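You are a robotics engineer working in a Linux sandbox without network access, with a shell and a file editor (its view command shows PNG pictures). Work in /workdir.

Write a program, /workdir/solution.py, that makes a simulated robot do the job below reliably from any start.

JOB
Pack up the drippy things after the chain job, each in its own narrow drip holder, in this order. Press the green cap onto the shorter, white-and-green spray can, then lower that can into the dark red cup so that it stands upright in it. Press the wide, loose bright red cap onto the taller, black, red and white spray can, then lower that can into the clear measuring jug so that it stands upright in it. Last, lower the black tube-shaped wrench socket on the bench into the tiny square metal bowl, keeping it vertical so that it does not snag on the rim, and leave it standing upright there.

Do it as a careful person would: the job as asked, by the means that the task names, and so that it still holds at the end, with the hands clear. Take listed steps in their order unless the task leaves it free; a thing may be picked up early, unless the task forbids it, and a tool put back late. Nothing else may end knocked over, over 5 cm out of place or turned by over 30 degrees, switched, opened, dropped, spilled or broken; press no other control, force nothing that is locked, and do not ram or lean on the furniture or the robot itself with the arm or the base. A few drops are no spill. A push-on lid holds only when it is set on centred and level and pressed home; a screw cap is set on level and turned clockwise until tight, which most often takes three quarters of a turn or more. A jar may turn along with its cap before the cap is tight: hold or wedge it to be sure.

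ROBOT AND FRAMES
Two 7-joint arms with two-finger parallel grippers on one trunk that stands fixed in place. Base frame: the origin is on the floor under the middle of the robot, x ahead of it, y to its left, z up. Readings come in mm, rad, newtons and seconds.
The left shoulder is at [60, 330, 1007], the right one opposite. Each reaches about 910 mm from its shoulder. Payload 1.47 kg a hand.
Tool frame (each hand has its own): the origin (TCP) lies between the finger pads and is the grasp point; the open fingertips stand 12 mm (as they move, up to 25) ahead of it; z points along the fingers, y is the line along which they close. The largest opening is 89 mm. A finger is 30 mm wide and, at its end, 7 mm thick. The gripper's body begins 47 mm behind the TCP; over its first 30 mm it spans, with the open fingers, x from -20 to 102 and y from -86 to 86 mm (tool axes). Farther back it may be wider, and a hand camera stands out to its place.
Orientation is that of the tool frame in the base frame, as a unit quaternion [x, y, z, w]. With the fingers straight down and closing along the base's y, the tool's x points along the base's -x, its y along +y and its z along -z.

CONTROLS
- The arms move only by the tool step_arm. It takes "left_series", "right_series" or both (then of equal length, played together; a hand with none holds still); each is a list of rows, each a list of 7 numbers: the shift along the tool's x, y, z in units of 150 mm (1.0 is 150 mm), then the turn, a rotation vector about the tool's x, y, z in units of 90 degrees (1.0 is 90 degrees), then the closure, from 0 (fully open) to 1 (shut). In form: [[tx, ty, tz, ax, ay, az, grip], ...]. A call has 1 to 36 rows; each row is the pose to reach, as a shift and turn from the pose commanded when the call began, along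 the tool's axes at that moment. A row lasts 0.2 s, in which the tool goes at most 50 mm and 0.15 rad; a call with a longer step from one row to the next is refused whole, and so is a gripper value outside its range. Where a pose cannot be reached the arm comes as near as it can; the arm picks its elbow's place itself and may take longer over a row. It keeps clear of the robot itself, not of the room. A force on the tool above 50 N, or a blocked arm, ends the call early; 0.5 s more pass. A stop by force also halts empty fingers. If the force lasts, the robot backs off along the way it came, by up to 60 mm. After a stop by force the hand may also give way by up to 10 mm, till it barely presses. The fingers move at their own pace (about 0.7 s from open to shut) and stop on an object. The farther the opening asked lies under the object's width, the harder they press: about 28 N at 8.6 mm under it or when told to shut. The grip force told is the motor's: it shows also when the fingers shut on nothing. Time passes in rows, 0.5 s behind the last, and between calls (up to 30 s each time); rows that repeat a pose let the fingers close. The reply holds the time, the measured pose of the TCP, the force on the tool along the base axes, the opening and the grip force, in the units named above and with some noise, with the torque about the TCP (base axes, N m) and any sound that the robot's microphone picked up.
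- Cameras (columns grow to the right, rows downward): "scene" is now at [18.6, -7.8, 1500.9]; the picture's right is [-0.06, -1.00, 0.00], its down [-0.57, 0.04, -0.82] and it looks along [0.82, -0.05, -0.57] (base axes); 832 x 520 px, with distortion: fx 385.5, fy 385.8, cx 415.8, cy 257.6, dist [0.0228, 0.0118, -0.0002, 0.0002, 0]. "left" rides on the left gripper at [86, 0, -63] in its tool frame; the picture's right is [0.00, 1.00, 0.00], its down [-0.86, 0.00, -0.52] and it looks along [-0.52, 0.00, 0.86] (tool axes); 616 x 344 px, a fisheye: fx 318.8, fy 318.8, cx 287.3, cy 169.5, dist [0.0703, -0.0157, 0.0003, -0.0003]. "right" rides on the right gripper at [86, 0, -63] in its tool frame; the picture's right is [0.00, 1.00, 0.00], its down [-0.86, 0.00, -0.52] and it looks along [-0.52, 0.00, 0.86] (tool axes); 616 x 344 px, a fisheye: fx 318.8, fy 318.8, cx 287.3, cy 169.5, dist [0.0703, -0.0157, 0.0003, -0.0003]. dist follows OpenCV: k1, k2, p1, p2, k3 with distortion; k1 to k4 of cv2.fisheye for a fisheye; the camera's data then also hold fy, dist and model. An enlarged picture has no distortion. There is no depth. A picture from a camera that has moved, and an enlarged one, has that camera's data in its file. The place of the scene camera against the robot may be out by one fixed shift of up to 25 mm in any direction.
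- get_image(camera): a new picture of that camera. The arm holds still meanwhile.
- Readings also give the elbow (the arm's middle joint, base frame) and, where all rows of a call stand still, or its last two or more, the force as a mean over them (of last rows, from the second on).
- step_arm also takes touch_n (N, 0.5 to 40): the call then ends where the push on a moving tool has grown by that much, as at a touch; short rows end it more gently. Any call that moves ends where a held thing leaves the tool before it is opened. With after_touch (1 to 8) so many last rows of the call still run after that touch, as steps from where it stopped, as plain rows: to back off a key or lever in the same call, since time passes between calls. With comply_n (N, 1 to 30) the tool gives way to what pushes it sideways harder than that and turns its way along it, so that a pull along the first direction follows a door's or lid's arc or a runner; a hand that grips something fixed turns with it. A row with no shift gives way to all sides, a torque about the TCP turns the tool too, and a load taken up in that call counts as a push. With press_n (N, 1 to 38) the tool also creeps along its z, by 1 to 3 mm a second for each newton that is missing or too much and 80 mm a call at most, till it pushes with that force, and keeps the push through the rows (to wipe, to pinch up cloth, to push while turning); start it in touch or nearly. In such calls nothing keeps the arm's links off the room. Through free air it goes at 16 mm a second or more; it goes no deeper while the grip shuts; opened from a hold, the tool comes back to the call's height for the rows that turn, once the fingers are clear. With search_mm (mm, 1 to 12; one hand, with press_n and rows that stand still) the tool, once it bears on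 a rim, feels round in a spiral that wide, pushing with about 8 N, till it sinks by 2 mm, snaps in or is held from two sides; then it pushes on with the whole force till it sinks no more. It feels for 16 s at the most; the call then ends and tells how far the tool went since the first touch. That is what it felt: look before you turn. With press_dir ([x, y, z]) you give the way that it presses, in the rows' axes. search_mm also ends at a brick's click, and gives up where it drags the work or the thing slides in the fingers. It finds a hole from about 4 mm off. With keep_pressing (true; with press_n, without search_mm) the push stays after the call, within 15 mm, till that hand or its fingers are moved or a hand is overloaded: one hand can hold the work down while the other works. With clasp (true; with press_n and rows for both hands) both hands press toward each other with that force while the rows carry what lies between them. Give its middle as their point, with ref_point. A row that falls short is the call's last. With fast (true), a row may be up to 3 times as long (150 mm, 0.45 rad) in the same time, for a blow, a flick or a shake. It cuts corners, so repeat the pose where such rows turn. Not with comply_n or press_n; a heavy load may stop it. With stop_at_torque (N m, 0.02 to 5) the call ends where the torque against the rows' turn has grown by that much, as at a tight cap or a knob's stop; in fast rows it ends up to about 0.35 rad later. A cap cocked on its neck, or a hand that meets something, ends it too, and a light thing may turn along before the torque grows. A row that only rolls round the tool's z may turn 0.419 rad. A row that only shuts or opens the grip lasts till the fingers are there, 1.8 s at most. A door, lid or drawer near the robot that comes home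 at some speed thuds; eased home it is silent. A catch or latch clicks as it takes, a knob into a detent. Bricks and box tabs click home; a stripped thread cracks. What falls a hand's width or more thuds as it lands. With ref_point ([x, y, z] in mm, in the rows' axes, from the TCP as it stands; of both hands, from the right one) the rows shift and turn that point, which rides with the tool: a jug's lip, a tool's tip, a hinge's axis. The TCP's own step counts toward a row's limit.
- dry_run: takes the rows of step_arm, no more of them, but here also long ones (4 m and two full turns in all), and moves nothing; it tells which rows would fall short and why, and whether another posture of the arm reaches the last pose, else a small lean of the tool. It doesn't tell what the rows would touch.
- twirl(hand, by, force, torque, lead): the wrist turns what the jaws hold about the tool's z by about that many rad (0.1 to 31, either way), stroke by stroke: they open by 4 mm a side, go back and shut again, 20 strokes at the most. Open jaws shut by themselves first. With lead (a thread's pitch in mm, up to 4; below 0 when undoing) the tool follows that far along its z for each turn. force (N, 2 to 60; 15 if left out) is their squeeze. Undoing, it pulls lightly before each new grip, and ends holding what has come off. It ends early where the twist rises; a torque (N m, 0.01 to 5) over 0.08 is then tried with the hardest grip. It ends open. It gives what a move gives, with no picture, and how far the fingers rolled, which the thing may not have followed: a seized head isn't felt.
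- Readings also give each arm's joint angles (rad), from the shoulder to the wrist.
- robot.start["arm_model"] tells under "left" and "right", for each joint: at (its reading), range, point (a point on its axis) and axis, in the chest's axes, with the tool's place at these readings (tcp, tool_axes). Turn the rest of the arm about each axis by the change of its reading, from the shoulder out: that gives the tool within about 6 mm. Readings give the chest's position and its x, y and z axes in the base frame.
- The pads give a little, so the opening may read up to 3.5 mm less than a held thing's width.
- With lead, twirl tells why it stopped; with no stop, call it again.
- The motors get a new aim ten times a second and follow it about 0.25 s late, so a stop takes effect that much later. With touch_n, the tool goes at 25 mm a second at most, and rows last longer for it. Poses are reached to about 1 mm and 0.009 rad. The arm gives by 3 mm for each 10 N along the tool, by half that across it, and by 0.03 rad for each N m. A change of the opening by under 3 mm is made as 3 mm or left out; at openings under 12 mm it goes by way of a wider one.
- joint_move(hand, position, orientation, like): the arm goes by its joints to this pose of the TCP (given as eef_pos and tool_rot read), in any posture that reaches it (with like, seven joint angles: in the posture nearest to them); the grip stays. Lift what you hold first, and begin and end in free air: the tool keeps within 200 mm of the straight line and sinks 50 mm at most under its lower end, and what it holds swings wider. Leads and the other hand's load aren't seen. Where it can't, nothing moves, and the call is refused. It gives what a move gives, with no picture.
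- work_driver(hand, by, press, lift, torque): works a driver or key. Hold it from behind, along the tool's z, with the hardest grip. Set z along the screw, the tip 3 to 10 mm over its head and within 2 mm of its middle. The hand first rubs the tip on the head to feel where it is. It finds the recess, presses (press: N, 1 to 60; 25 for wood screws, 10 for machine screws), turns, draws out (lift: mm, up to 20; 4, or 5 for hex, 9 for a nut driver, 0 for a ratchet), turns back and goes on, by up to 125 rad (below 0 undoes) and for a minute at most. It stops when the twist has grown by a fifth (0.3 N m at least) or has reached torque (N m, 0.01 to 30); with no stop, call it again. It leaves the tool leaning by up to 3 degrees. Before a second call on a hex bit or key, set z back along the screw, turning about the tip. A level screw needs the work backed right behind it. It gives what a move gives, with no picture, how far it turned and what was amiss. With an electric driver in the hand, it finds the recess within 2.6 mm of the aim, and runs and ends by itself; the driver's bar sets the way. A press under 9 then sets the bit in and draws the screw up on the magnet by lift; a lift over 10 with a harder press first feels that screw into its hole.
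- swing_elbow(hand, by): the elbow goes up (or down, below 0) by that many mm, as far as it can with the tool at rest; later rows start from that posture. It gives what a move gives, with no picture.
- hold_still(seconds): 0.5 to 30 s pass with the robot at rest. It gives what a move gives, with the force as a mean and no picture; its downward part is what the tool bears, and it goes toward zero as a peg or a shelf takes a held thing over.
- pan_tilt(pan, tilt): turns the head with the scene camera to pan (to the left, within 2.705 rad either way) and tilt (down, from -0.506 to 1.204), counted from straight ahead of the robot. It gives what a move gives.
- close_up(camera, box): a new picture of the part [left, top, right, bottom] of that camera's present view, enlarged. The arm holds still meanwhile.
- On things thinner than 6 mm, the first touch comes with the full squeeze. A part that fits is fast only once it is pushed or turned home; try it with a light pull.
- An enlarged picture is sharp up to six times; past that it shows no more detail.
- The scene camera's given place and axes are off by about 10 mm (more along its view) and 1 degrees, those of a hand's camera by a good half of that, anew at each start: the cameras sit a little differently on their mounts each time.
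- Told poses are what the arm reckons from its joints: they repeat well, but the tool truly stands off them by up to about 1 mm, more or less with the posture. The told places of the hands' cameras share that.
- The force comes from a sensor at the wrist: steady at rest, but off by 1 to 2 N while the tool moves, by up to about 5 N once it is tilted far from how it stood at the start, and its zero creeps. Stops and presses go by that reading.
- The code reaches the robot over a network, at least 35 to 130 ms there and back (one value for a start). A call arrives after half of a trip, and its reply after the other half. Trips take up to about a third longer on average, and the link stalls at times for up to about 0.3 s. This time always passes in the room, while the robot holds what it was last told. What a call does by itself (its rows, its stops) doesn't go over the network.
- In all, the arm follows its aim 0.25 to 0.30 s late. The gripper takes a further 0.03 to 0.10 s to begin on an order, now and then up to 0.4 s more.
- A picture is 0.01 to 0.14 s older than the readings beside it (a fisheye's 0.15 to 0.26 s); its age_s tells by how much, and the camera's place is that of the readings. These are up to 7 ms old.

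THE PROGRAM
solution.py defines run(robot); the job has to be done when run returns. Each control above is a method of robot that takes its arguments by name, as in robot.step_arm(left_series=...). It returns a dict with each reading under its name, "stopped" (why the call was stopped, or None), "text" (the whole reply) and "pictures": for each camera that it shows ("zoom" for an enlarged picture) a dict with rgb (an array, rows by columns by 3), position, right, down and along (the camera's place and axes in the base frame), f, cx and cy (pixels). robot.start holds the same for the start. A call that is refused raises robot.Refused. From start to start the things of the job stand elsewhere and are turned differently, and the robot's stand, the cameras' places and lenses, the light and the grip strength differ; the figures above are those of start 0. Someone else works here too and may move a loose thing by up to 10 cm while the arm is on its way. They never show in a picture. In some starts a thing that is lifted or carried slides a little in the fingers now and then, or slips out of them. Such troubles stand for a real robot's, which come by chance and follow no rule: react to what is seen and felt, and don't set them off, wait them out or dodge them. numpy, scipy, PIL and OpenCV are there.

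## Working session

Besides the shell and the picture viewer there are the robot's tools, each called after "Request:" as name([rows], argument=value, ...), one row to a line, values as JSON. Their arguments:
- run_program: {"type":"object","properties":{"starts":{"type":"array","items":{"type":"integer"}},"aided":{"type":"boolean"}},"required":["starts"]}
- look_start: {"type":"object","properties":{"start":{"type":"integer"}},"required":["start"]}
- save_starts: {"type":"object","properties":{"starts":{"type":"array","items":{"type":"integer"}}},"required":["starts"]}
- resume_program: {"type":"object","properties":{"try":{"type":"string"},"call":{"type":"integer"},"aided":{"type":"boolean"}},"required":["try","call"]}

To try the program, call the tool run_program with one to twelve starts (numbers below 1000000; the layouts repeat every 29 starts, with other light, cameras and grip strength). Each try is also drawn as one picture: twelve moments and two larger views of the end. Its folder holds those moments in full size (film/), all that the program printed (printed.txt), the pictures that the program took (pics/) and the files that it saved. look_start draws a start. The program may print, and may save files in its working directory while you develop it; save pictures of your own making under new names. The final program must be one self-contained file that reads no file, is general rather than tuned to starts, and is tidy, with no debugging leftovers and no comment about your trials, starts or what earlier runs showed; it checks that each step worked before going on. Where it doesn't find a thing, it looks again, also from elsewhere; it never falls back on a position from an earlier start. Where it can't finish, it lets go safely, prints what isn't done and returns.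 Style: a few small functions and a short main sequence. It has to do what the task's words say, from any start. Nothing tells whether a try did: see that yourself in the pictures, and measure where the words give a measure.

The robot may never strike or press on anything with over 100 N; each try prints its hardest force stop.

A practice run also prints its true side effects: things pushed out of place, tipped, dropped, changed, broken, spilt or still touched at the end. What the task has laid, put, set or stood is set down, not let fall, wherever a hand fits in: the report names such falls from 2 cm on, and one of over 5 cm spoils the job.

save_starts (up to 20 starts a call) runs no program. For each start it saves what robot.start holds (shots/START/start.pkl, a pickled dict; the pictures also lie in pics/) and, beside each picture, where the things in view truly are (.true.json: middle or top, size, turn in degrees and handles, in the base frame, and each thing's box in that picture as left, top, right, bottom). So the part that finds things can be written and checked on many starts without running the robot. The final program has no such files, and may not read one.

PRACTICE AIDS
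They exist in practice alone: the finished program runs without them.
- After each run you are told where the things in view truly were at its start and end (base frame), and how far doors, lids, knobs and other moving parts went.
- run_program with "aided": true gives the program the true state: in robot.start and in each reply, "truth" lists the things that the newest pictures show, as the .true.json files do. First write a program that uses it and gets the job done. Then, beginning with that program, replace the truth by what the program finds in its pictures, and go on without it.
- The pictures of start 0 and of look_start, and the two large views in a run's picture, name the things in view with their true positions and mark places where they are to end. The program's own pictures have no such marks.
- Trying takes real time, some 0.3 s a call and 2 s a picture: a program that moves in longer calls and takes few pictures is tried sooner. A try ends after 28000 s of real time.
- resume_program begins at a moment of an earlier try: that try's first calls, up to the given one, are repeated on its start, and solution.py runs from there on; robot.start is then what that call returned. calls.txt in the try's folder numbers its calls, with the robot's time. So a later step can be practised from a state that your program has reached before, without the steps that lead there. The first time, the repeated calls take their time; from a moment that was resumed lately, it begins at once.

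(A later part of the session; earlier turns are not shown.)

```bash
cd /workdir; cat src/d_robot.py src/e_find.py
```

```text
# ---------------------------------------------------------------- the robot

def finger_length(gap):
    """How far the fingertips stand ahead of the TCP."""
    return np.interp(gap, (0, 30, 66, 89), (25.3, 25.9, 20.9, 13.4))


def open_gap(thing):
    return 2 * thing.radius + 16


def hand_balls(tool, gap):
    """Balls (x, y, z, radius) that cover a hand with its camera."""
    tip, half = finger_length(gap), gap / 2
    balls = [(x, half + 4.5, tip - back, 5.5) for x in (-10, 0, 10) for back in (5, 14, 23)]
    balls += [(-6, half + 10, -16, 11), (6, half + 10, -16, 11), (0, half + 22, -38, 15), (0, half / 2 + 48, -58, 17),
              (0, 12, -67, 21), (0, 35, -67, 21), (0, 25, -97, 32), (0, 15, -130, 38), (0, 15, -165, 42),
              (-45, 10, -98, 20), (-45, 10, -120, 20)]
    balls += [(x, -y, z, radius) for x, y, z, radius in balls]
    balls = np.array(balls + [(88, 0, -85, 27), (55, 0, -118, 16), (0, 0, -205, 45), (0, 0, -247, 48)])
    return np.c_[apply(tool, balls[:, :3]), balls[:, 3]]


def shoulder(hand):
    return np.array([60, 330 * SIDES[hand], 1007])


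def wrist(tool, toward):
    """The wrist's middle, which stands off the tool's axis on the side of `toward`."""
    side = apply(np.linalg.inv(tool), toward)[:2]
    return apply(tool, [*(76 * side / np.linalg.norm(side)), -247])


def link_balls(start, end):
    return np.c_[np.linspace(start, end, 10), np.full(10, 60)]


def kinematics(start, hand, angles):
    """At these joint angles: the tool's pose, and each joint's place and axis."""
    model, chain, points, axes = start["arm_model"][hand], pose(start["chest position"]), [], []
    for point, axis, turn in zip(np.array(model["point"]), np.array(model["axis"]), np.subtract(angles, model["at"])):
        points.append(apply(chain, point))
        axes.append(chain[:3, :3] @ axis)
        chain = chain @ swung(pose(), point, turn * axis)
    tool = pose(model["tcp"])
    tool[:3, :3] = np.transpose(model["tool_axes"])
    return chain @ tool, np.array(points), np.array(axes)


def arm_balls(start, hand, angles):
    """Balls that cover an arm's links. The forearm stands off the elbow and bulges to one side of the wrist."""
    _, points, axes = kinematics(start, hand, angles)
    forearm, bulge = (points[3] - points[4]) @ axes[4] * axes[4], 70 * SIDES[hand] * axes[5]
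    corners = [*points[1:4], *(points[4] + [forearm, 0.6 * forearm, 0.3 * forearm + bulge, bulge]), *points[5:]]
    return np.vstack([link_balls(*link) for link in zip(corners, corners[1:])])


class Rig:
    """The robot, with what is known about its cameras and the things."""

    def __init__(self, robot):
        self.robot, self.state = robot, dict(robot.start)
        self.things, self.surveys, self.vain_tries = make_things(), 0, 0
        self.mounts, self.wood, self.overview = {}, {}, None
        self.room, self.front = None, np.inf
        self.closure, self.hand = dict.fromkeys(SIDES, 0.0), "left"
        self.held, self.in_hand, self.taken_from = None, None, None
        self.snapped, self.popped, self.aim, self.failed = False, False, pose(), []
        self.before_fall, self.knocks = {}, {}

    def call(self, control, **arguments):
        try:
            reply = getattr(self.robot, control)(**arguments)
        except self.robot.Refused as refusal:
            raise Trouble(f"{control} was refused: {refusal}")
        self.state.update(reply)
        for sound in reply.get("heard", "").split(", "):
            self.snapped |= sound == "snap"
            self.popped = sound == "pop" or self.popped and sound != "snap"
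        if self.held:
            self.check_hold()
        return reply

    def check_hold(self):
        """Follow the held thing. If it is gone, it will be looked for first on the bench below."""
        thing, thing.pose = self.held, self.tool() @ self.in_hand
        if abs(self.gap() - 2 * thing.radius) > 6 or self.state[f"{self.hand}_grasp_force"] < 6:
            self.held, thing.missing, thing.pose = None, True, pose((*thing.middle[:2], BENCH))
            self.before_fall = {other: other.foot.copy() for other in self.things.values()
                                if not (other.grip or other.missing)}
            self.open(open_gap(thing))
            raise Trouble(f"the {thing.name} has left the fingers")

    def balk(self, reason):
        """Give up the pose that the hand is working toward, and shun it from now on."""
        self.failed.append(self.aim)
        raise Trouble(reason)

    def tool(self, hand=None):
        hand = hand or self.hand
        return pose(self.state[f"{hand}_eef_pos"], Rotation.from_quat(self.state[f"{hand}_tool_rot"]).as_rotvec())

    def gap(self, hand=None):
        return self.state[f"{hand or self.hand}_finger_gap"]

    def force(self):
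        return np.array(self.state[f"{self.hand}_ft_force"])

    def rows(self, poses, hand=None):
        hand = hand or self.hand
        steps = [np.linalg.inv(self.tool(hand)) @ goal for goal in poses]
        return {f"{hand}_series": [[*(step[:3, 3] / 150), *(rotvec(step) / (np.pi / 2)), self.closure[hand]]
                                   for step in steps]}

    def move(self, *goals, step=35, **options):
        """Go through these poses in straight lines; tell why the hand stopped early, if it did."""
        poses = stepped([self.tool(), *goals], step)
        for first in range(0, len(poses), 36):
            stopped = self.call("step_arm", **self.rows(poses[first:first + 36]), **options)["stopped"]
            if stopped:
                return stopped
        return None

    def glide(self, *goals, step=35):
        if self.move(*goals, step=step):
            self.balk("the hand met something")

    def align(self, goal, within=1.0):
        for _ in range(3):
            shift, turn = distance(self.tool(), goal)
            if shift < within and turn < within / 70:
                return
            self.glide(goal, step=15)
        if distance(self.tool(), goal)[0] > 3 + within:
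            self.balk("the hand does not get there")

    def open(self, gap):
        self.closure[self.hand] = 1 - gap / 89
        self.call("step_arm", **self.rows([self.tool()]))

    def picture(self, camera, points=None):
        """A picture, enlarged on `points` where they are given, with the robot masked."""
        if points is None:
            view = View(camera, self.call("get_image", camera=camera)["pictures"][camera])
        else:
            pixels = np.clip(self.overview.project(points), 0, self.overview.free.shape[::-1])
            box = [int(value) for value in (*pixels.min(0), *pixels.max(0))]
            view = View(camera, self.call("close_up", camera=camera, box=box)["pictures"]["zoom"])
        view.pose, view.wood = view.pose @ self.mounts.get(camera, pose()), self.wood.get(camera)
        for hand in SIDES:
            balls = np.vstack([hand_balls(self.tool(hand), self.gap(hand)),
                               arm_balls(self.robot.start, hand, self.state[f"{hand}_joint angles"])])
            view = view.covered(ball[:3] + ball[3] * BALL for ball in balls)
        return view


BALL = Rotation.create_group("I").apply([0.3, 0.2, 0.93])


def box_corners(x, y, heights):
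    return np.array(list(itertools.product(x, y, np.add(heights, BENCH))))


# ---------------------------------------------------------------- finding the things

ON_BENCH = [(20, 0, 0, 0, 0, 0), (0, 20, 0, 0, 0, 0), (0, 0, 0, 0, 0, 0.5)]
TIPPED = [(0, 0, 3, 0, 0, 0), (0, 0, 0, 0.02, 0, 0), (0, 0, 0, 0, 0.02, 0)]
ABSENT, LIKELY, SURE = 0.02, 0.08, 0.12        # how well an outline fits
LOOKOUTS = [(540, 400, 1200, 30, 31), (620, 290, 1100, 0, 10), (600, 120, 1200, -10, 40), (560, 130, 1100, -70, 31)]
LOOKOUT_SHIFTS = [(0, 0, 0), (60, 70, 30), (-50, -40, 50)]


def views_of(rig, thing, views):
    """The views with what stands before or around the thing masked."""
    def depth(other, view):
        return np.inf if other.missing else np.linalg.norm(other.top - view.eye)

    def rim_round(inner):
        return max([0] + [other.top[2] for other in solid if not (other.grip or inner.missing)
                          and other is not inner and apart(other.foot, inner.foot) < other.radius])

    solid = [other for other in rig.things.values() if other.colour != "clear" and not other.missing]
    bodies = {other: mesh(other)[0][mesh(other)[0][..., 2] > rim_round(other)] for other in solid}
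    others = [other for other in solid if other.name != thing.name]
    views = [view.covered(bodies[other] for other in others if depth(other, view) < depth(thing, view))
             for view in views]
    for view in views:
        view.hidden_below = rim_round(thing)
    return views


def updated(old, new):
    """Two measures that nearly agree are averaged."""
    return blend(old, new, 0.5) if old is not None and all(np.less(distance(old, new), (4, 0.2))) else new


def places_near(rig, thing, views, within):
    """The likely places on the bench, at most `within` from where the thing was."""
    return [place for place in likely_places(thing, views)
            if thing.pose is None or apart(place, thing.foot) < within and place[0] > rig.front - 70]


def search_standing(rig, thing, views, within):
    views = views_of(rig, thing, views)
    places = places_near(rig, thing, views, within)[:12]
    starts = [headed(place, turn) for place in places for turn in thing.turns[:3]]
    score, found = best_fits(thing, starts, views, ON_BENCH)[0]
    if score > ABSENT and thing.turns[3:]:
        stayed = not thing.missing and distance(thing.pose, found)[0] < 5
        starts = [thing.pose] if stayed else [headed(found[:3, 3], turn) for turn in thing.turns]
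        return best_fits(thing, starts, views, ON_BENCH)[0]
    return score, found


def search_seated(rig, thing, views, within):
    """The best fit of the thing standing where the job wants it."""
    name, floor = SEATS[thing.name]
    target = rig.things[name]
    if target.missing or not target.upright or apart(target.foot, thing.foot) > within:
        return 0, None
    guess = replace(thing, pose=raised(target.pose, floor), missing=False)
    shifts = itertools.product((-3, 0, 3), (-3, 0, 3), [0])
    starts = [headed(guess.foot + shift, turn) for shift in shifts for turn in thing.turns]
    score, found = best_fits(guess, starts, views_of(rig, guess, views), ON_BENCH)[0]
    return score * (score > SURE), found


def search_fallen(rig, thing, views, within):
    """The best fit of the thing lying on its side or, for a cap, upside down."""
    if within < np.inf:
        return 0, None
    views = views_of(rig, thing, views)
    places = places_near(rig, replace(thing, cue=(thing.radius, thing.cue[1])), views, within)[:4]
    on_side = lying(thing) @ pose((thing.height / 2 - 0.9 * thing.cue[0]) * UP)
    starts = [headed(place, turn) @ on_side for place in places for turn in range(0, 360, 8)]
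    starts = [found @ pose(along * UP) for _, found in best_fits(thing, starts, views, ON_BENCH)[:-1][:8]
              for along in range(-35, 36, 7)]
    if thing.is_cap:
        starts += [pose(place + thing.height * UP, (np.pi, 0, 0)) for place in places]
    score, found = best_fits(thing, starts, views, ON_BENCH + TIPPED)[0]
    return score * (score > SURE), found


def find(rig, thing, views, within=np.inf):
    """Put the thing where these views show it, at most `within` from where it was, or mark it missing."""
    last, searches = thing.pose, [search_standing]
    score, best = 0, None
    if last is not None:
        score, best = fit(thing, last, views_of(rig, thing, views), ON_BENCH + TIPPED * (not thing.upright))
        searches += [search_seated, search_fallen] * (thing.name in SEATS)
    if score is None and not thing.missing:
        return
    if thing.missing or score < SURE:
        bar = 0 if thing.missing else max(1.3 * score, LIKELY)
        match, found = max([search(rig, thing, views, within) for search in searches], key=lambda result: result[0])
        if match > max(bar, score or 0):
            score, best = match, found
    if (score or 0) > LIKELY:
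        thing.pose, thing.missing = updated(last, best), False
    elif not thing.missing:
        thing.missing = score < ABSENT


def bench_pictures(rig):
    return [rig.picture("scene", box_corners((420, 920), (y - 220, y + 220), (0, 110))) for y in (-350, 0, 350)]


def hand_pictures(rig, hand, shift):
    rig.hand, views = hand, []
    for x, y, z, yaw, lean in LOOKOUTS:
        rig.glide(tool_pose(np.add((x, y, z), shift) * (1, SIDES[hand], 1), SIDES[hand] * yaw, lean))
        rig.call("hold_still", seconds=0.5)
        views.append(rig.picture(hand))
    rig.glide(home_pose(hand))
    swing_home(rig, hand)
    return views


def survey(rig):
    """Look over the bench with all cameras, each time from other places, and find everything."""
    shift, rig.surveys = LOOKOUT_SHIFTS[rig.surveys % len(LOOKOUT_SHIFTS)], rig.surveys + 1
    views = bench_pictures(rig) + hand_pictures(rig, "left", shift) + hand_pictures(rig, "right", shift)
    if not rig.mounts:
        rig.mounts = calibrate(views)
        for view in (rig.overview, *views):
            view.pose = view.pose @ rig.mounts[view.camera]
        rig.wood = {camera: wood_colour([view for view in views if view.camera == camera]) for camera in rig.mounts}
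    for view in views:
        view.wood = rig.wood[view.camera]
    for thing in rig.things.values():
        find(rig, thing, views)
        if not thing.missing and thing.upright:
            rig.front = min(rig.front, thing.foot[0] - thing.radius)
    rig.room = bare_room(views, rig.front)


def look(rig, thing):
    """Check from close by where a thing is, and how the held one sits in the fingers."""
    rig.call("hold_still", seconds=0.5)
    before = thing.top
    points = np.vstack([ring for shown in (thing, rig.held or thing) for ring in mesh(shown)[0]])
    views = [rig.picture(rig.hand), rig.picture("scene", np.vstack([points + (50, 70, 0), points - (50, 70, 30)]))]
    if rig.held:
        measure_hold(rig, views)
    if thing is not rig.held:
        find(rig, thing, views, within=130)
        if thing.missing or np.linalg.norm(thing.top - before) > 12:
            raise Trouble(f"the {thing.name} is not where it was")


def measure_hold(rig, views):
    """A held thing can slide down the pads and swing between them."""
    thing, tool = rig.held, rig.tool()
    views, (x, y, z, tcp) = views_of(rig, thing, views), tool[:3].T
    axis = thing.pose[:3, 2]
    turns = [(*np.cross(turn, thing.middle - tcp), *turn) for turn in (0.02 * y, 0.005 * np.cross(y, axis))]
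    freedoms = [(*x, 0, 0, 0), (*0.5 * y, 0, 0, 0), (*z, 0, 0, 0), (0, 0, 0, *0.1 * axis), *turns]
    stayed, best = fit(thing, thing.pose, views, freedoms)
    slips = list(itertools.product(np.arange(0, thing.height - thing.grip + 5, 6), (-0.07, 0, 0.07)))
    if not rig.taken_from.upright:
        slips += [(0, swing) for swing in np.arange(-1.6, 1.6, 0.1)]
    starts = [swung(raised(thing.pose, -drop), tcp, swing * y) for drop, swing in slips]
    score, found = best_fits(thing, starts, views, np.vstack([freedoms, 2 * np.array(freedoms[:3])]))[0]
    if score > 0.03 + 1.3 * (stayed or 0):
        stayed, best = score, found
    if (stayed or 0) > LIKELY:
        thing.pose = updated(thing.pose, best)
        rig.in_hand = np.linalg.inv(tool) @ thing.pose
```

```bash
cd /workdir; cat src/f_plan.py
```

```text
# ---------------------------------------------------------------- planning

HOME_JOINTS = [-0.6, -0.55, 0, 2.05, 0.25, 1.15, -0.55]
LEANS = (15, 23, 30, 38, 45, 53, 60, 68)
REACH = (230, 630)                 # from the shoulder to the wrist, a little short of folded and stretched
MARGIN = 15                        # kept from everything while travelling
CLUTTER = 30                       # height of the flat things that lie about


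def home_pose(hand):
    return tool_pose((400, 560 * SIDES[hand], 1200), 0, 31)


def spare_reach(hand, tool):
    stretch = np.linalg.norm(wrist(tool, shoulder(hand)) - shoulder(hand))
    return min(stretch - REACH[0], REACH[1] - stretch)


def body_balls(hand, tool, gap):
    joint = wrist(tool, shoulder(hand) - 400 * UP)
    return np.vstack([hand_balls(tool, gap), link_balls(joint, (joint + shoulder(hand) + 150 * UP) / 2)])


def obstacles(rig, *but):
    return np.vstack([posts(thing) for thing in rig.things.values() if thing.pose is not None and thing not in but])


def gaps_to(balls, cylinders):
    """For each ball and upright cylinder: the gap beside it, and that over its top."""
    beside = np.linalg.norm(balls[:, None, :2] - cylinders[:, :2], axis=2) - cylinders[:, 2]
    return beside - balls[:, 3:], balls[:, 2:3] - balls[:, 3:] - cylinders[:, 3]


def rating(rig, hand, tool, gap, cylinders, lift):
    """How good a pose is to work at, coming from `lift` above; below zero where it will not do."""
    balls, spare = body_balls(hand, tool, gap), min(spare_reach(hand, tool), spare_reach(hand, raised(tool, lift)))
    if spare < 0 or min(balls[:, 2] - balls[:, 3]) < BENCH:
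        return -np.inf
    room = np.maximum(*gaps_to(balls, cylinders)).min()
    outward = (tool[:3, 3] - shoulder(hand))[:2]
    twist = distance(tool, tool_pose(tool[:3, 3], np.degrees(np.arctan2(*outward[::-1])), 28))[1]
    doubt = sum(np.exp(-np.dot(distance(failed, tool), (1 / 40, 1))) for failed in rig.failed)
    return min(room, 25) + min(spare, 10) / 2 - 8 * twist - 20 * doubt if room > 3 else -np.inf


def routes(hand, start, goal, gap, cylinders, load=None):
    """Low ways from start to goal, or to just over it, that pass round or over the things, the best first.
    `load` holds the carried thing's points in the tool frame."""
    shift, turn = distance(start, goal)
    shares = np.linspace(0, 1, int(max(shift / 25, turn / 0.15)) + 2)
    sideways = np.cross(UP, (goal - start)[:3, 3]) / (shift + 1)
    ways = []
    for bow in (0, -70, 70, -140, 140) if shift > 120 else (0,):
        poses = [pose(bow * np.sin(np.pi * share) * sideways) @ blend(start, goal, share) for share in shares]
        clear = np.array([tool[2, 3] + lift_needed(hand, tool, gap, cylinders, load) for tool in poses])
        heights = ndimage.maximum_filter1d(clear, 3)
        heights = np.minimum(np.maximum.accumulate(heights), np.maximum.accumulate(heights[::-1])[::-1])
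        way = [raised(tool, z - tool[2, 3]) for tool, z in zip([*poses, goal], [*heights, clear[-1]])]
        if all(spare_reach(hand, tool) > 0 for tool in way[2:]):
            ways.append((heights.max() + 0.4 * abs(bow), way))
    return [way for _, way in sorted(ways, key=lambda way: way[0])]


def lift_needed(hand, tool, gap, cylinders, load):
    balls = body_balls(hand, tool, gap)
    if load is not None:
        balls = np.vstack([balls, np.c_[apply(tool, load), np.zeros(len(load))]])
    beside, over = gaps_to(balls, cylinders)
    lowest = min(over[beside < MARGIN].min(initial=np.inf), min(balls[:, 2] - balls[:, 3]) - BENCH - CLUTTER)
    return max(0, MARGIN - lowest)


def load_points(thing, in_hand):
    return mesh(replace(thing, pose=in_hand))[0][::3, ::3].reshape(-1, 3)


def joints_allow(rig, hand, poses):
    """Whether the arm, moving its joints as little as it can, gets through these poses within their ranges."""
    angles, ranges = rig.state[f"{hand}_joint angles"], np.transpose(rig.robot.start["arm_model"][hand]["range"])
    for goal in stepped([rig.tool(hand), *poses], 35):
        for _ in range(4):
            tool, points, axes = kinematics(rig.robot.start, hand, angles)
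            moves = np.c_[np.cross(axes, tool[:3, 3] - points) / 1000, axes]
            miss = np.r_[(goal - tool)[:3, 3] / 1000, rotvec(goal @ np.linalg.inv(tool))]
            change = moves @ np.linalg.solve(moves.T @ moves + 0.02 ** 2 * np.eye(6), miss)
            angles = np.clip(angles + change / max(1, np.abs(change).max() / 0.3), *ranges)
        if distance(tool, goal)[0] > 8:
            return False
    return True


def arm_follows(rig, hand, poses):
    picks = np.unique(np.linspace(0, len(poses) - 1, 36).astype(int))
    return "fall short" not in rig.call("dry_run", **rig.rows([poses[i] for i in picks], hand))["text"]


def holding_pose(thing, point, yaw, lean):
    """The tool's pose for taking a thing with the pads reaching down to `point`."""
    spare = finger_length(2 * thing.radius) - 20
    height = 20 * np.cos(np.radians(lean)) + 15 * np.sin(np.radians(abs(lean)))
    return tool_pose(point + height * UP, yaw, lean) @ pose((0, 0, -spare))


def lying_hold(thing, spot, yaw, lean, roll):
    """The tool's pose for taking a lying thing at `spot` on its axis, tipped by `roll` (rad) about that axis."""
    point, depth = apply(thing.pose, spot * UP), min(thing.radius - 4, 24) - 26 * abs(roll)
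    take = holding_pose(thing, point - depth * UP, yaw, lean)
    return swung(take, point + 10 * UP, roll * thing.pose[:3, 2])


def holds(thing):
    """Groups of tool poses that take a thing as it rests."""
    x, y, z = thing.pose[:3, 2]
    if abs(z) > 0.7:
        point = thing.middle + (thing.grip - thing.height / 2) * UP
        return [[holding_pose(thing, point, yaw, lean) for yaw in range(0, 360, 10)] for lean in LEANS]
    heading, rolls = np.degrees(np.arctan2(y, x)), (0, -0.35, 0.35) if thing.radius > 25 else (0,)
    middle, end = thing.height * np.linspace(0.17, 0.65, 5), [max(0.65 * thing.height, thing.height - 26)]
    grips = [(middle, turn, lean, roll) for turn in (0, 180) for lean in (0, 15, 23, 38) for roll in rolls]
    grips += [(end, turn, sign * lean, 0) for turn, sign in ((0, -1), (180, 1)) for lean in LEANS[1:7]]
    return [[lying_hold(thing, spot, heading + turn, lean, roll) for spot in spots]
            for spots, turn, lean, roll in grips]


def seating_pose(in_hand, seat):
    """The tool's pose that brings the held thing to `seat`, with the fingers pointing along the seat's x."""
    grasp = np.linalg.inv(in_hand)
    return seat @ pose(rotvec=-np.arctan2(grasp[1, 2], grasp[0, 2]) * UP) @ grasp


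def seats_on(target, floor):
    return [headed(target.foot + floor * UP, yaw) for yaw in range(-130, 131, 10)]


def free_seats(rig, thing, near):
    """Poses on the bare bench, those closest to `near` first: a list of standing ones and one of lying ones."""
    places = sorted(level_grid(0, 50)[2:7].reshape(-1, 3), key=lambda place: apart(place, near))
    cylinders, spine = obstacles(rig, thing), np.outer(np.linspace(0, thing.height, 5), UP)

    def is_free(seat):
        balls = np.c_[apply(seat, spine), np.full(len(spine), thing.radius + MARGIN)]
        room = ndimage.map_coordinates(rig.room, (balls[:, :2] - AREA[::2]).T / 5, order=0)
        return all(room > balls[:, 3]) and gaps_to(balls, cylinders)[0].min() > MARGIN

    standing = [headed(place, yaw) for place in places for yaw in range(-120, 121, 20)]
    crosswise = [headed(place, yaw) @ lying(thing) for place in places for yaw in (-120, -90, -60, 60, 90, 120)]
    return [list(filter(is_free, seats)) for seats in (standing, crosswise)]


def best_of(options, count):
    return sorted([option for option in options if option[0] > -np.inf], key=lambda option: -option[0])[:count]


def rated_seats(rig, hand, thing, in_hand, seats, target):
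    """The best (rating, seat) for putting a thing down, in or on the target if there is one."""
    cylinders, options = obstacles(rig, thing, target), []
    for rank, seat in enumerate(seats):
        lift = MARGIN + (target.top[2] - seat[2, 3] if target else CLUTTER)
        put = seating_pose(in_hand, seat)
        options.append((rating(rig, hand, put, open_gap(thing), cylinders, lift) - rank / 50, seat))
    return best_of(options, 20)


def grasp_options(rig, thing, seats, target):
    """Hands and poses with which a thing may be both taken and put, the best first."""
    def insecurity(take):
        return apart(take[:3, 3], thing.middle) / 6 + 40 * abs(take[2, 1])

    cylinders, options = obstacles(rig, thing), []
    for hand, group in itertools.product(SIDES, holds(thing)):
        takes = [(rating(rig, hand, take, open_gap(thing), cylinders, 70) - insecurity(take), take) for take in group]
        for rated, take in best_of(takes, 3):
            in_hand = np.linalg.inv(take) @ thing.pose
            options += [(rated + more, hand, take, in_hand, seating_pose(in_hand, seat))
                        for more, seat in rated_seats(rig, hand, thing, in_hand, seats, target)[:3]]
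    return best_of(options, 60)


def plan_grasp(rig, thing, seats, target=None):
    """The hand and its pose for taking a thing so that it can then be put on one of the seats, if there is a way."""
    for _, hand, take, in_hand, put in grasp_options(rig, thing, seats, target):
        there = routes(hand, rig.tool(hand), take, open_gap(thing), obstacles(rig))
        onward = routes(hand, take, put, 2 * thing.radius, obstacles(rig, thing), load_points(thing, in_hand))
        ways = [[*first, take, *second, put] for first in there[:1] for second in onward[:1]]
        if any(joints_allow(rig, hand, way) and arm_follows(rig, hand, way) for way in ways):
            return hand, take
    return None


def plan_seat(rig, seats, target=None):
    """The seat on which the held thing can best be put, if there is a way."""
    for _, seat in rated_seats(rig, rig.hand, rig.held, rig.in_hand, seats, target):
        if take_aim(rig, seating_pose(rig.in_hand, seat)):
            return seat
    return None


def plan_press(rig, cap):
    """The pose in which the shut fingertips touch the middle of a cap."""
    tools = [tool_pose(cap.top, yaw, lean) @ pose((13, 0, -24.5)) for yaw in range(-90, 91, 15) for lean in LEANS]
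    options = [(rating(rig, rig.hand, raised(tool, 8), 0, obstacles(rig), 30) - 20 * tool[2, 2], tool)
               for tool in tools]
    for _, tool in best_of(options, 10):
        if take_aim(rig, tool):
            return tool
    raise Trouble(f"no way to press on the {cap.name}")


def plan_slide(rig, holder, wanted):
    """As much of the wanted shift as there is room for, for the holder and for the hand over it."""
    cylinders, shift = obstacles(rig, rig.held, holder), pose()

    def room(step):
        return gaps_to(posts(replace(holder, pose=step @ holder.pose))[:, [0, 1, 3, 2]], cylinders)[0].min()

    for step in stepped([pose(), pose(wanted)], 5):
        tool = step @ rig.tool()
        rated = rating(rig, rig.hand, tool, open_gap(rig.held), cylinders, MARGIN)
        if rated == -np.inf or room(step) < min(MARGIN, room(shift)) or not joints_allow(rig, rig.hand, [tool]):
            break
        shift = step
    return shift[:3, 3]


def take_aim(rig, goal):
    """Make this the pose to work toward; tell whether the hand can get there."""
    rig.aim, way = goal, way_to(rig, goal, goal)
    return way and arm_follows(rig, rig.hand, [*way, goal])


def way_to(rig, goal, *onward):
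    """The best way to the goal from which the arm can also go on through the onward poses, if there is one."""
    load = load_points(rig.held, rig.in_hand) if rig.held else None
    ways = routes(rig.hand, rig.tool(), goal, rig.gap(), obstacles(rig, rig.held), load)
    return next((way for way in ways if joints_allow(rig, rig.hand, [*way, *onward])), None)
```

```bash
cd /workdir; cat src/g_skills.py; cat harness3.py
```

```text
# ---------------------------------------------------------------- handling

def travel(rig, *goals, onward=()):
    """Go to the first goal that can be reached, or as low over it as keeps clear of everything."""
    for goal in goals:
        way = way_to(rig, goal, *onward)
        if way:
            rig.glide(*way)
            return rig.align(way[-1], within=3)
    rig.balk("no free way")


def park(rig):
    """Go home, or where no straight way leads there, just up; then take the home posture by the joints."""
    try:
        if distance(rig.tool(), home_pose(rig.hand))[0] > 20:
            travel(rig, home_pose(rig.hand))
    except Trouble:
        rig.move(raised(rig.tool(), BENCH + 350 - rig.tool()[2, 3]))
    swing_home(rig, rig.hand)


def swing_home(rig, hand):
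    home = home_pose(hand)
    rig.call("joint_move", hand=hand, position=list(home[:3, 3]), like=HOME_JOINTS,
             orientation=list(Rotation.from_matrix(home[:3, :3]).as_quat()))


def look_over(rig, tool, thing, above_middle=0):
    """Draw back from a pose till the hand's camera has the thing by that angle over its middle, and look.
    Where the arm cannot, it goes aside instead."""
    offset = apply(tool, (86, 0, -63)) - (thing.top if thing.upright else thing.middle)
    heading = np.cross(UP, tool[:3, 1])
    slant = np.arctan2(tool[:3, 2] @ heading, -tool[2, 2]) + np.radians(above_middle - 31)
    back = np.clip(offset @ heading + offset[2] * np.tan(slant), 0, 200) * heading
    offsets = (1, 0), (0.7, 0), (0.4, 70), (0.4, -70), (0, 80), (0, -80), (0, 0)
    travel(rig, *[pose(aside * tool[:3, 1] - share * back) @ tool for share, aside in offsets], onward=[tool])
    look(rig, thing)


def grasp(rig, thing, take):
    """Close the fingers on a thing, with the planned pose corrected by two looks."""
    planned, rig.aim = thing.middle, take
    rig.open(open_gap(thing))
    look_over(rig, raised(take, 80), thing)
    travel(rig, pose(thing.middle - planned) @ take)
    look(rig, thing)
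    take = pose(thing.middle - planned) @ take
    rig.align(raised(take, rig.tool()[2, 3] - take[2, 3]), within=2)
    if rig.move(take, step=10, touch_n=4):
        rig.balk(f"the hand met something beside the {thing.name}")
    rig.align(take)
    rig.open(0)
    if abs(rig.gap() - 2 * thing.radius) > 4:
        rig.open(open_gap(thing))
        rig.balk(f"the {thing.name} is not between the fingers")
    rig.held, rig.in_hand, rig.taken_from = thing, np.linalg.inv(rig.tool()) @ thing.pose, replace(thing)


def pick(rig, thing, hand, take):
    """Take a thing, lift it till it hangs free, and make sure that it has come along and is held deep enough."""
    rig.hand = hand
    grasp(rig, thing, take)
    take, empty, deep = rig.tool(), rig.force(), np.linalg.inv(rig.in_hand)
    rig.in_hand[1, 3] -= (rig.in_hand @ np.r_[deep[2, 3] * UP, 1])[1]
    rig.glide(raised(take, 22 + 2 * apart(take[:3, 3], thing.middle)), step=20)
    look(rig, thing)
    weightless = thing.parts and (empty - rig.force())[2] < 1.2
    if weightless or distance(deep, np.linalg.inv(rig.in_hand))[0] > 0.4 * (thing.height - thing.grip):
        rig.move(take, step=5, touch_n=4)
        rig.popped |= bool(weightless) and distance(rig.tool(), take)[0] < 10
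        let_go(rig, rig.taken_from.pose)
        raise Trouble(f"the {thing.name} has not come along")


def uncap(rig, thing):
    """The cap has come loose: from now on it is a thing of its own again."""
    can, cap = thing.parts
    can.pose, cap.pose = thing.pose, thing.pose @ pose((thing.height - cap.height) * UP)
    rig.things.update({can.name: can, cap.name: cap})
    rig.snapped = rig.popped = False


def lower(rig, seat, slack=8):
    """Go straight down till the held thing touches its seat; tell its pose there."""
    start, put = rig.tool(), seating_pose(rig.in_hand, seat)
    rig.snapped = False
    touched = rig.move(raised(put, slack), step=10, touch_n=4) or rig.move(raised(put, -slack - 4), step=2.5, touch_n=3)
    if not touched or rig.tool()[2, 3] - put[2, 3] > slack + 1:
        rig.glide(start, step=15)
        rig.balk(f"the {rig.held.name} has not come down on its seat")
    return put @ rig.in_hand


def let_go(rig, resting):
    """Open the fingers; the thing stays below them, as high and turned as in the resting pose."""
    thing, rig.held = rig.held, None
    thing.pose = pose((thing.pose - resting)[:3, 3] * (1, 1, 0)) @ resting
    rig.open(open_gap(thing))
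    if rig.popped and thing.parts:
        uncap(rig, thing)


def set_down(rig, near):
    """Put the held thing on a free place, upright if the arm can do that."""
    for seats in free_seats(rig, rig.held, near):
        seat = plan_seat(rig, seats)
        if seat is not None:
            travel(rig, seating_pose(rig.in_hand, seat))
            look(rig, rig.held)
            rig.align(raised(seating_pose(rig.in_hand, seat), CLUTTER), within=2)
            return let_go(rig, lower(rig, seat, CLUTTER))
    raise Trouble(f"no free place for the {rig.held.name}")


def relocate(rig, thing, near):
    """Stand a fallen or awkwardly placed thing on a free place, or else lay it so that the next try can."""
    for seats in free_seats(rig, thing, near):
        plan = plan_grasp(rig, thing, seats)
        if plan:
            pick(rig, thing, *plan)
            return set_down(rig, near)
    rig.vain_tries += 1
    raise Trouble(f"no way to take the {thing.name}")


def bring(rig, thing, target, floor):
    """Carry a thing upright over the target and lower it till its foot rests `floor` over the target's."""
    if rig.held is not thing:
        plan = plan_grasp(rig, thing, seats_on(target, floor), target)
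        if not plan:
            relocate(rig, thing, target.foot)
            raise Trouble(f"the {thing.name} had to be moved first")
        pick(rig, thing, *plan)
    seat, planned, depth = plan_seat(rig, seats_on(target, floor), target), target.foot.copy(), target.height - floor
    if seat is None:
        rig.failed.append(rig.aim)
        set_down(rig, target.foot)
        raise Trouble(f"the {thing.name} has to be taken anew")

    def put(height):
        return seating_pose(rig.in_hand, pose(target.foot - planned + height * UP) @ seat)

    look_over(rig, put(depth + MARGIN), target, 14)
    travel(rig, put(0))
    look(rig, target)
    rig.align(put(depth + 8))
    return lower(rig, pose(target.foot - planned) @ seat)


def push(rig, force, free):
    """Push down with a force, giving way sideways; `free` is the force read in free air."""
    sideways = 0.6 * (rig.force() - free) * (1, 1, 0)
    return rig.call("step_arm", **rig.rows([pose(sideways) @ rig.tool()] * 5), press_n=force,
                    press_dir=list(-rig.tool()[2, :3]))["stopped"]


def push_till_snap(rig, forces):
    free = rig.force() * (1, 1, 0)
    for force in forces:
        if rig.snapped or push(rig, force, free):
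            break
    push(rig, 1.5, free)


def press_with_fingertips(rig, cap):
    look_over(rig, raised(rig.tool(), 80), cap)
    rig.open(0)
    touch = plan_press(rig, cap)
    travel(rig, touch)
    rig.align(raised(touch, 8))
    if not rig.move(raised(touch, -6), step=3, touch_n=3):
        raise Trouble(f"the {cap.name} is not on its can")
    push_till_snap(rig, range(8, 39, 5))


def put_on_cap(rig, cap, can, seam):
    """Seat the cap with what force the grip can bear; if that does not snap it on, press on its top."""
    if not stands_on(rig, cap, can, seam):
        seated = bring(rig, cap, can, seam)
        push_till_snap(rig, range(4, 21, 4))
        let_go(rig, seated)
        can.pose[:2, 3] = cap.foot[:2]
    if not rig.snapped:
        press_with_fingertips(rig, cap)
    if not rig.snapped:
        raise Trouble(f"the {cap.name} has not snapped on")
    rig.things[can.name] = capped(can, rig.things.pop(cap.name), seam)


def slide_back(rig, holder):
    """Draw a holder that a falling thing has knocked away back to its place, by the thing that is held in it."""
    shift, start = plan_slide(rig, holder, -rig.knocks.pop(holder)), raised(rig.tool(), 2)
    play = shift / (np.linalg.norm(shift) + 1) * (holder.profile[0][1] - rig.held.radius - 2)
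    rig.move(start, pose(shift + play) @ start, step=5, touch_n=5)
    rig.move(pose(-play) @ rig.tool(), pose(-play - 6 * UP) @ rig.tool(), step=3, touch_n=3)
    holder.pose = pose((rig.tool() - start)[:3, 3] * (1, 1, 0)) @ holder.pose


def stand_in(rig, thing, holder, floor):
    resting = bring(rig, thing, holder, floor)
    if np.linalg.norm(rig.knocks.get(holder, 0)) > 35:
        slide_back(rig, holder)
    let_go(rig, resting)
    look_over(rig, raised(rig.tool(), 80), thing)


# ---------------------------------------------------------------- the job

ROUNDS, VAIN_TRIES = 20, 6


def stands_on(rig, thing, target, floor):
    if thing is rig.held or thing.missing or target.missing:
        return False
    return (apart(thing.foot, target.foot) < target.radius - thing.radius + 5 and thing.upright
            and abs(thing.foot[2] - target.foot[2] - floor) < 8)


def open_steps(rig):
    """The steps that do not hold yet, that of the held thing first. A cap that is on is part of its can."""
    steps = [(rig.things[name], rig.things[target], floor)
             for name, (target, floor) in SEATS.items() if name in rig.things]
    return sorted([step for step in steps if step[0].is_cap or not stands_on(rig, *step)],
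                  key=lambda step: step[0] is not rig.held)


def get_ready(rig):
    for hand in SIDES:
        swing_home(rig, hand)
    rig.call("pan_tilt", pan=0, tilt=0.8)
    rig.overview = rig.picture("scene")


def any_missing(rig):
    return any(thing.missing for thing in rig.things.values())


def take_stock(rig):
    """See where everything is now; search with the hands' cameras too for what is missing."""
    if not rig.overview:
        get_ready(rig)
    if not rig.held or not rig.taken_from.upright:
        clear_hands(rig)
    if rig.held or not any_missing(rig):
        views = bench_pictures(rig)
        for thing in rig.things.values():
            if thing is not rig.held:
                find(rig, thing, views, within=130)
    if any_missing(rig):
        clear_hands(rig)
        survey(rig)
    while rig.before_fall:
        holder, place = rig.before_fall.popitem()
        rig.knocks[holder] = rig.knocks.get(holder, 0) + (holder.foot - place) * (1, 1, 0)


def clear_hands(rig):
    if rig.held:
        set_down(rig, rig.held.foot)
    park(rig)


def leave_here(rig):
    """The last way to free the hand: straight down till the held thing bears on something."""
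    if rig.held:
        rig.move(raised(rig.tool(), BENCH - rig.tool()[2, 3]), step=5, touch_n=4)
        let_go(rig, rig.held.pose)
        park(rig)


def do_step(rig, thing, target, floor):
    for needed in (target, thing):
        if needed.missing:
            rig.vain_tries += 1
            raise Trouble(f"the {needed.name} is not found")
        if needed is not rig.held and not needed.upright:
            clear_hands(rig)
            return relocate(rig, needed, target.foot)
    skill = put_on_cap if thing.is_cap else stand_in
    skill(rig, thing, target, floor)


def run(robot):
    rig = Rig(robot)
    for _ in range(ROUNDS):
        try:
            take_stock(rig)
            if not open_steps(rig) or rig.vain_tries >= VAIN_TRIES:
                break
            do_step(rig, *open_steps(rig)[0])
        except (Trouble, ValueError, cv2.error) as trouble:
            print(trouble)
    for way_out in (clear_hands, leave_here):
        try:
            way_out(rig)
        except Trouble as trouble:
            print(trouble)
    for thing, target, _ in open_steps(rig):
        print(f"not done: {thing.name} to {target.name}")

# ======== test harness: short can only, held by its body
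_holds = holds
def holds(thing):
    if thing.name == 'short can' and thing.upright:
        return [[holding_pose(thing, thing.foot + 80 * UP, yaw, lean) for yaw in range(0, 360, 10)] for lean in (83, 90)]
    return _holds(thing)
_os = open_steps
def open_steps(rig): return [s for s in _os(rig) if s[0].name in ('green cap', 'short can')]
_mk = make_things
def make_things():
    t = _mk(); t['short can'].grip = 80; return t
ROUNDS = 7
```

```bash
cd /workdir; cat dev.py; cat ed.py; cat t40.py; ls runs | tail -60 | tr '\n' ' '; grep -l "pop" runs/*/log.txt 2>/dev/null | head -30; grep -h "pop" runs/*/log.txt | cut -c1-200 | head -20
```

```text
# ======== development logging
import pickle as _pk, time as _tm, traceback as _tb
_LOG = []
_N = [0]
def _f(a): return np.round(np.asarray(a, float), 1).tolist()
def _note(*a): _LOG.append(f"[{_N[0]}] " + " ".join(str(x) for x in a))
class _Spy:
    def __init__(s, r): s._r, s.start, s.Refused, s.rec, s.truth = r, r.start, r.Refused, [], {}
    def __getattr__(s, name):
        def f(**k):
            o = getattr(s._r, name)(**k); _N[0] += 1
            s.rec.append((name, k, {a: ({c: {x: y for x, y in p.items() if x != 'rgb'} for c, p in b.items()} if a == 'pictures' else b) for a, b in o.items()}))
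            for t in o.get('truth', []):
                key = t['name'] + (str(int(t['size'][2])) if t['name'] == 'lid' else '')
                if key[:3] in ('cha', 'spr', 'lid', 'dar', 'mea', 'ext', 'flo'): s.truth[key] = t
            if name == 'dry_run':
                if 'fall short' in o['text']: _note('dry', o['text'][:30], o['text'].split('(')[-1][:90])
            elif o.get('stopped') or o.get('heard') or 'press_n' in k or 'short' in o['text']:
                h = _RIG[0].hand
                _note(name, 't', o['clock'], h, o[h + '_eef_pos'], 'F', o[h + '_ft_force'], 'gap', o[h + '_finger_gap'], k.get('press_n', ''), str(o.get('stopped') or '').split(':', 1)[-1][:60], o.get('heard', ''), [l[:120] for l in o['text'].split('\n') if 'short' in l])
            return o
        return f
_RIG = [None]
_TN = {'short can': 'chain lube can', 'tall can': 'spray can', 'cup': 'dark red parts cup', 'jug': 'measuring jug', 'socket': 'extra-large impact socket', 'bowl': 'float bowl', 'green cap': 'lid46', 'red cap': 'lid51'}
def _err(th):
    t = _RIG[0].robot.truth.get(_TN[th.name])
    if not t or th.pose is None: return ''
    c = np.array(t['centre']); y = np.radians(t['yaw'])
    if t['tilt'] > 45: return f"err {_f(apply(th.pose, t['size'][2] / 2 * UP) - c)} truetilt {t['tilt']} axis {_f(th.pose[:3, 2])}"
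    if th.name == 'jug': c = c - 14.5 * np.array([np.cos(y), np.sin(y), 0])
    return f"err {_f(apply(th.pose, t['size'][2] / 2 * UP) - c)} truetilt {t['tilt']}" + (f" yawerr {(np.degrees(rotvec(th.pose)[2] - y) + 180) % 360 - 180:.0f}" if th.name == 'jug' else '')
def _tilt(th): return round(float(np.degrees(np.arccos(np.clip(th.pose[2, 2], -1, 1)))), 1)
_SC = []
def _wrap(name, after):
    g = globals()[name]
    def w(*a, **k):
        if name != 'fit': _SC.clear()
        r = g(*a, **k); after(r, *a, **k); return r
    globals()[name] = w
def _sc():
    v = [None if s is None else round(s, 2) for s in _SC]
    return v[:1] + sorted([x for x in v[1:] if x], reverse=True)[:3]
_wrap('fit', lambda r, *a, **k: _SC.append(r[0]))
_wrap('find', lambda r, rig, th, *a, **k: _note('find', th.name, 'MISSING' if th.missing else '', None if th.pose is None else (_f(th.foot), _tilt(th)), _sc(), _err(th)))
_wrap('measure_hold', lambda r, rig, v: _note('hold', rig.held.name, _sc(), 'grip', _f(np.linalg.inv(rig.in_hand)[:3, 3]), 'tilt', _tilt(rig.held), _err(rig.held)))
def _ly(t): return 'lean', _f(np.degrees(np.arctan2(t[:3, 2] @ np.cross(UP, t[:3, 1]), -t[2, 2]))), 'yaw', _f(np.degrees(np.arctan2(t[0, 1], -t[1, 1])))
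_wrap('plan_grasp', lambda r, rig, th, *a: _note('plan', th.name, _f(r[1][:3, 3]), r[0], *_ly(r[1])) if r else _note('NOPLAN', th.name, len(a[0])))
_wrap('plan_seat', lambda r, rig, seats, *a: _note('seat', rig.held.name, _f(r[:3, 3]), 'up', _f(r[2, 2]), *_ly(seating_pose(rig.in_hand, r))) if r is not None else _note('NOSEAT', len(seats)))
_init, _run = Rig.__init__, run
def _i(s, r): _RIG[0] = s; _init(s, r)
Rig.__init__ = _i
def _t(s, m=''): Exception.__init__(s, m); _note('TROUBLE', m)
Trouble.__init__ = _t
def run(robot):
    spy, t = _Spy(robot), _tm.process_time()
    try: _run(spy)
    except Exception: _note(_tb.format_exc()); raise
    finally:
        _note('cpu', round(_tm.process_time() - t))
        open('log.txt', 'w').write('\n'.join(_LOG) + '\n')
        _pk.dump(({k: v for k, v in robot.start.items() if k != 'pictures'}, spy.rec), open('rec.pkl', 'wb'))
def sub(path, pairs):
    s=open(path).read()
    for a,b in pairs:
        assert s.count(a)==1,(path,a,s.count(a))
        s=s.replace(a,b)
    open(path,'w').write(s)
def between(path,a,b,new):
    s=open(path).read(); i=s.index(a); j=s.index(b,i) if b else len(s)
    open(path,'w').write(s[:i]+new+s[j:])
import pickle,sys,time,numpy as np,types
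src=''.join(open(f'{sys.argv[1]}/{n}').read() for n in ['a_head.py','b_things.py','c_vision.py','d_robot.py','e_find.py','f_plan.py','g_skills.py'])
m=types.ModuleType('s'); sys.modules['s']=m; exec(src,m.__dict__); globals().update({k:v for k,v in m.__dict__.items() if not k.startswith('__')})
m.arm_follows=lambda *a: True
st,rec=pickle.load(open('runs/030_start5/rec.pkl','rb'))
class R: start=st
def scene():
    rig=Rig(R)
    for n,k,o in rec[:252]: rig.state.update(o)
    T=rig.things
    for n,p,y in [('tall can',(642.9,-525),0),('red cap',(590.6,-371.6),0),('cup',(818,49),0),('socket',(574.8,151),0),('bowl',(621,229),0),('jug',(575,-109),-90)]:
        T[n].pose=headed((*p,820),y); T[n].missing=False
    T['short can']=capped(T['short can'],T.pop('green cap'),130); T['short can'].missing=False
    rig.room=np.full((120,280),200.); rig.room[:15]=0; rig.room[70:]=0
    return rig
def attempt(mid,yaw):
    rig=scene(); c=rig.things['short can']; c.pose=headed((*mid,820),yaw)@lying(c)
    if gaps_to(np.c_[posts(c)[:,:2],np.zeros(7),np.full(7,c.radius)],obstacles(rig,c))[0].min()<-6: return None
    for i,seats in enumerate(free_seats(rig,c,rig.things['cup'].foot)):
        p=plan_grasp(rig,c,seats)
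        if p:
            g=np.linalg.inv(c.pose)@p[1]; return f"{['stand','lay'][i]} {p[0]} spot {g[2,3]:.0f} lean {np.degrees(np.arccos(min(1,-p[1][2,2]))):.0f}"
    return 'NONE'
if __name__=='__main__':
    from multiprocessing import Pool
    rng=np.random.default_rng(1)
    cases=[((646,-36),-45)]+[((round(rng.uniform(520,800)),round(rng.uniform(-300,200))),round(rng.uniform(-180,180))) for _ in range(70)]
    if len(sys.argv)>2: c0,r0=pickle.load(open('my/t40_src.pkl','rb')); cases=[c for c,x in zip(c0,r0) if x=='NONE']
    t=time.time()
    with Pool(2) as p: res=p.starmap(attempt,cases)
    pickle.dump((cases,res),open(f'my/t40_{sys.argv[1]}.pkl','wb'))
    print(res[:6]); r=[x for x in res if x]; print(len(r),'NONE',sum(x=='NONE' for x in r),'lay',sum(x.startswith('lay') for x in r),round(time.time()-t))
    print([c for c,x in zip(cases,res) if x=='NONE'])
027_start109 027_start110 027_start111 028_start103 028_start108 028_start112 028_start113 028_start114 028_start115 028_start116 028_start117 028_start118 028_start119 028_start120 028_start121 029_start200 029_start201 029_start202 029_start203 029_start204 029_start205 029_start206 029_start207 029_start208 029_start209 029_start210 029_start211 030_start0 030_start13 030_start2 030_start3 030_start5 030_start7 031_start0 031_start1 031_start14 031_start22 031_start4 031_start6 032_start212 032_start213 032_start214 032_start215 032_start216 032_start217 032_start218 032_start219 032_start220 032_start221 032_start222 032_start223 033_start103 033_start116 033_start205 033_start212 033_start215 033_start216 033_start218 033_start220 033_start5 runs/020_start22/log.txt
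runs/023_start22/log.txt
runs/023_start5/log.txt
[95] step_arm t 135.8 left [668.0, 368.5, 1007.4] F [0.7, -0.6, -2.9] gap 65.3   pop []
[299] step_arm t 385.0 left [881.1, 85.2, 1009.9] F [0.1, -1.6, -2.7] gap 65.3   the force on the tool changed by as much as was asked; the  pop []
[386] step_arm t 484.8 left [598.6, -0.5, 968.4] F [1.0, -2.0, -2.2] gap 65.6   the force on the tool changed by as much as was asked; the  pop []
[146] step_arm t 230.0 right [656.1, -225.6, 1001.7] F [-1.5, 0.3, 0.6] gap 65.5   pop []
```

```bash
cd /workdir; cat runs/032_start218/printed.txt | head -40; sed -n 1,5p runs/032_start218/calls.txt; cat show.py; cat es.py
```

```text
the short can has left the fingers
the short can has not come down on its seat
the short can has not come down on its seat
the short can has not come down on its seat
the short can has not come down on its seat
the short can has not come down on its seat
the short can has not come down on its seat
the short can has not come down on its seat
the short can has not come down on its seat
the short can has not come down on its seat
the short can has left the fingers
the short can is not between the fingers
the hand met something beside the short can
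the hand met something beside the short can
the short can has left the fingers
the short can is not found
the short can has left the fingers
the short can has not come down on its seat
the hand met something beside the short can
not done: green cap to short can
not done: short can to cup
not done: red cap to tall can
not done: tall can to jug
not done: socket to bowl
1 2.8 s joint_move
2 5.5 s joint_move
3 6.6 s pan_tilt
4 6.7 s get_image
5 7.7 s joint_move
import sys, pickle, numpy as np
d, a, b = sys.argv[1], int(sys.argv[2]), int(sys.argv[3])
st, rec = pickle.load(open(f'runs/{d}/rec.pkl','rb'))
for i,(n,k,o) in enumerate(rec,1):
    if a<=i<=b:
        h = 'right' if any('right' in str(x) for x in list(k)+[k.get('hand',''),k.get('camera','')]) else 'left' if any('left' in str(x) for x in list(k)+[k.get('hand',''),k.get('camera','')]) else h if 'h' in dir() else 'left'
        s = k.get(h+'_series')
        print(i, n, o.get('clock'), h[0], len(s) if s else '', o.get(h+'_eef_pos'), 'F', o.get(h+'_ft_force'), 'M', o.get(h+'_moment'), 'gap', o.get(h+'_finger_gap'), o.get(h+'_grasp_force'), o.get('heard',''), (o.get('stopped') or '')[-40:])
import glob,re,sys,numpy as np
for pre in sys.argv[1:]:
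    out=[]
    for d in sorted(glob.glob(f'runs/{pre}*')):
        L=open(d+'/log.txt').read().split('\n')
        E=np.array([eval(re.search(r'err (\[.*?\])',l).group(1)) for l in L[:8] if 'err [' in l])
        rel=[]
        for a,b in zip(L,L[1:]):
            if ' hold ' in a and ' find ' in b and a.split()[0]==b.split()[0] and 'err [' in a and 'err [' in b:
                ea,eb=[np.array(eval(re.search(r'err (\[.*?\])',l).group(1))) for l in (a,b)]; rel.append((a.split()[2],np.hypot(*(ea-eb)[:2])))
        last={}
        for k,v in rel: last[k]=v
        out.append(f"{d.split('start')[1]}:({E[:,0].mean():.1f},{E[:,1].mean():.1f}) "+'/'.join(f'{v:.1f}' for v in last.values()))
    print(pre,'; '.join(out))
```

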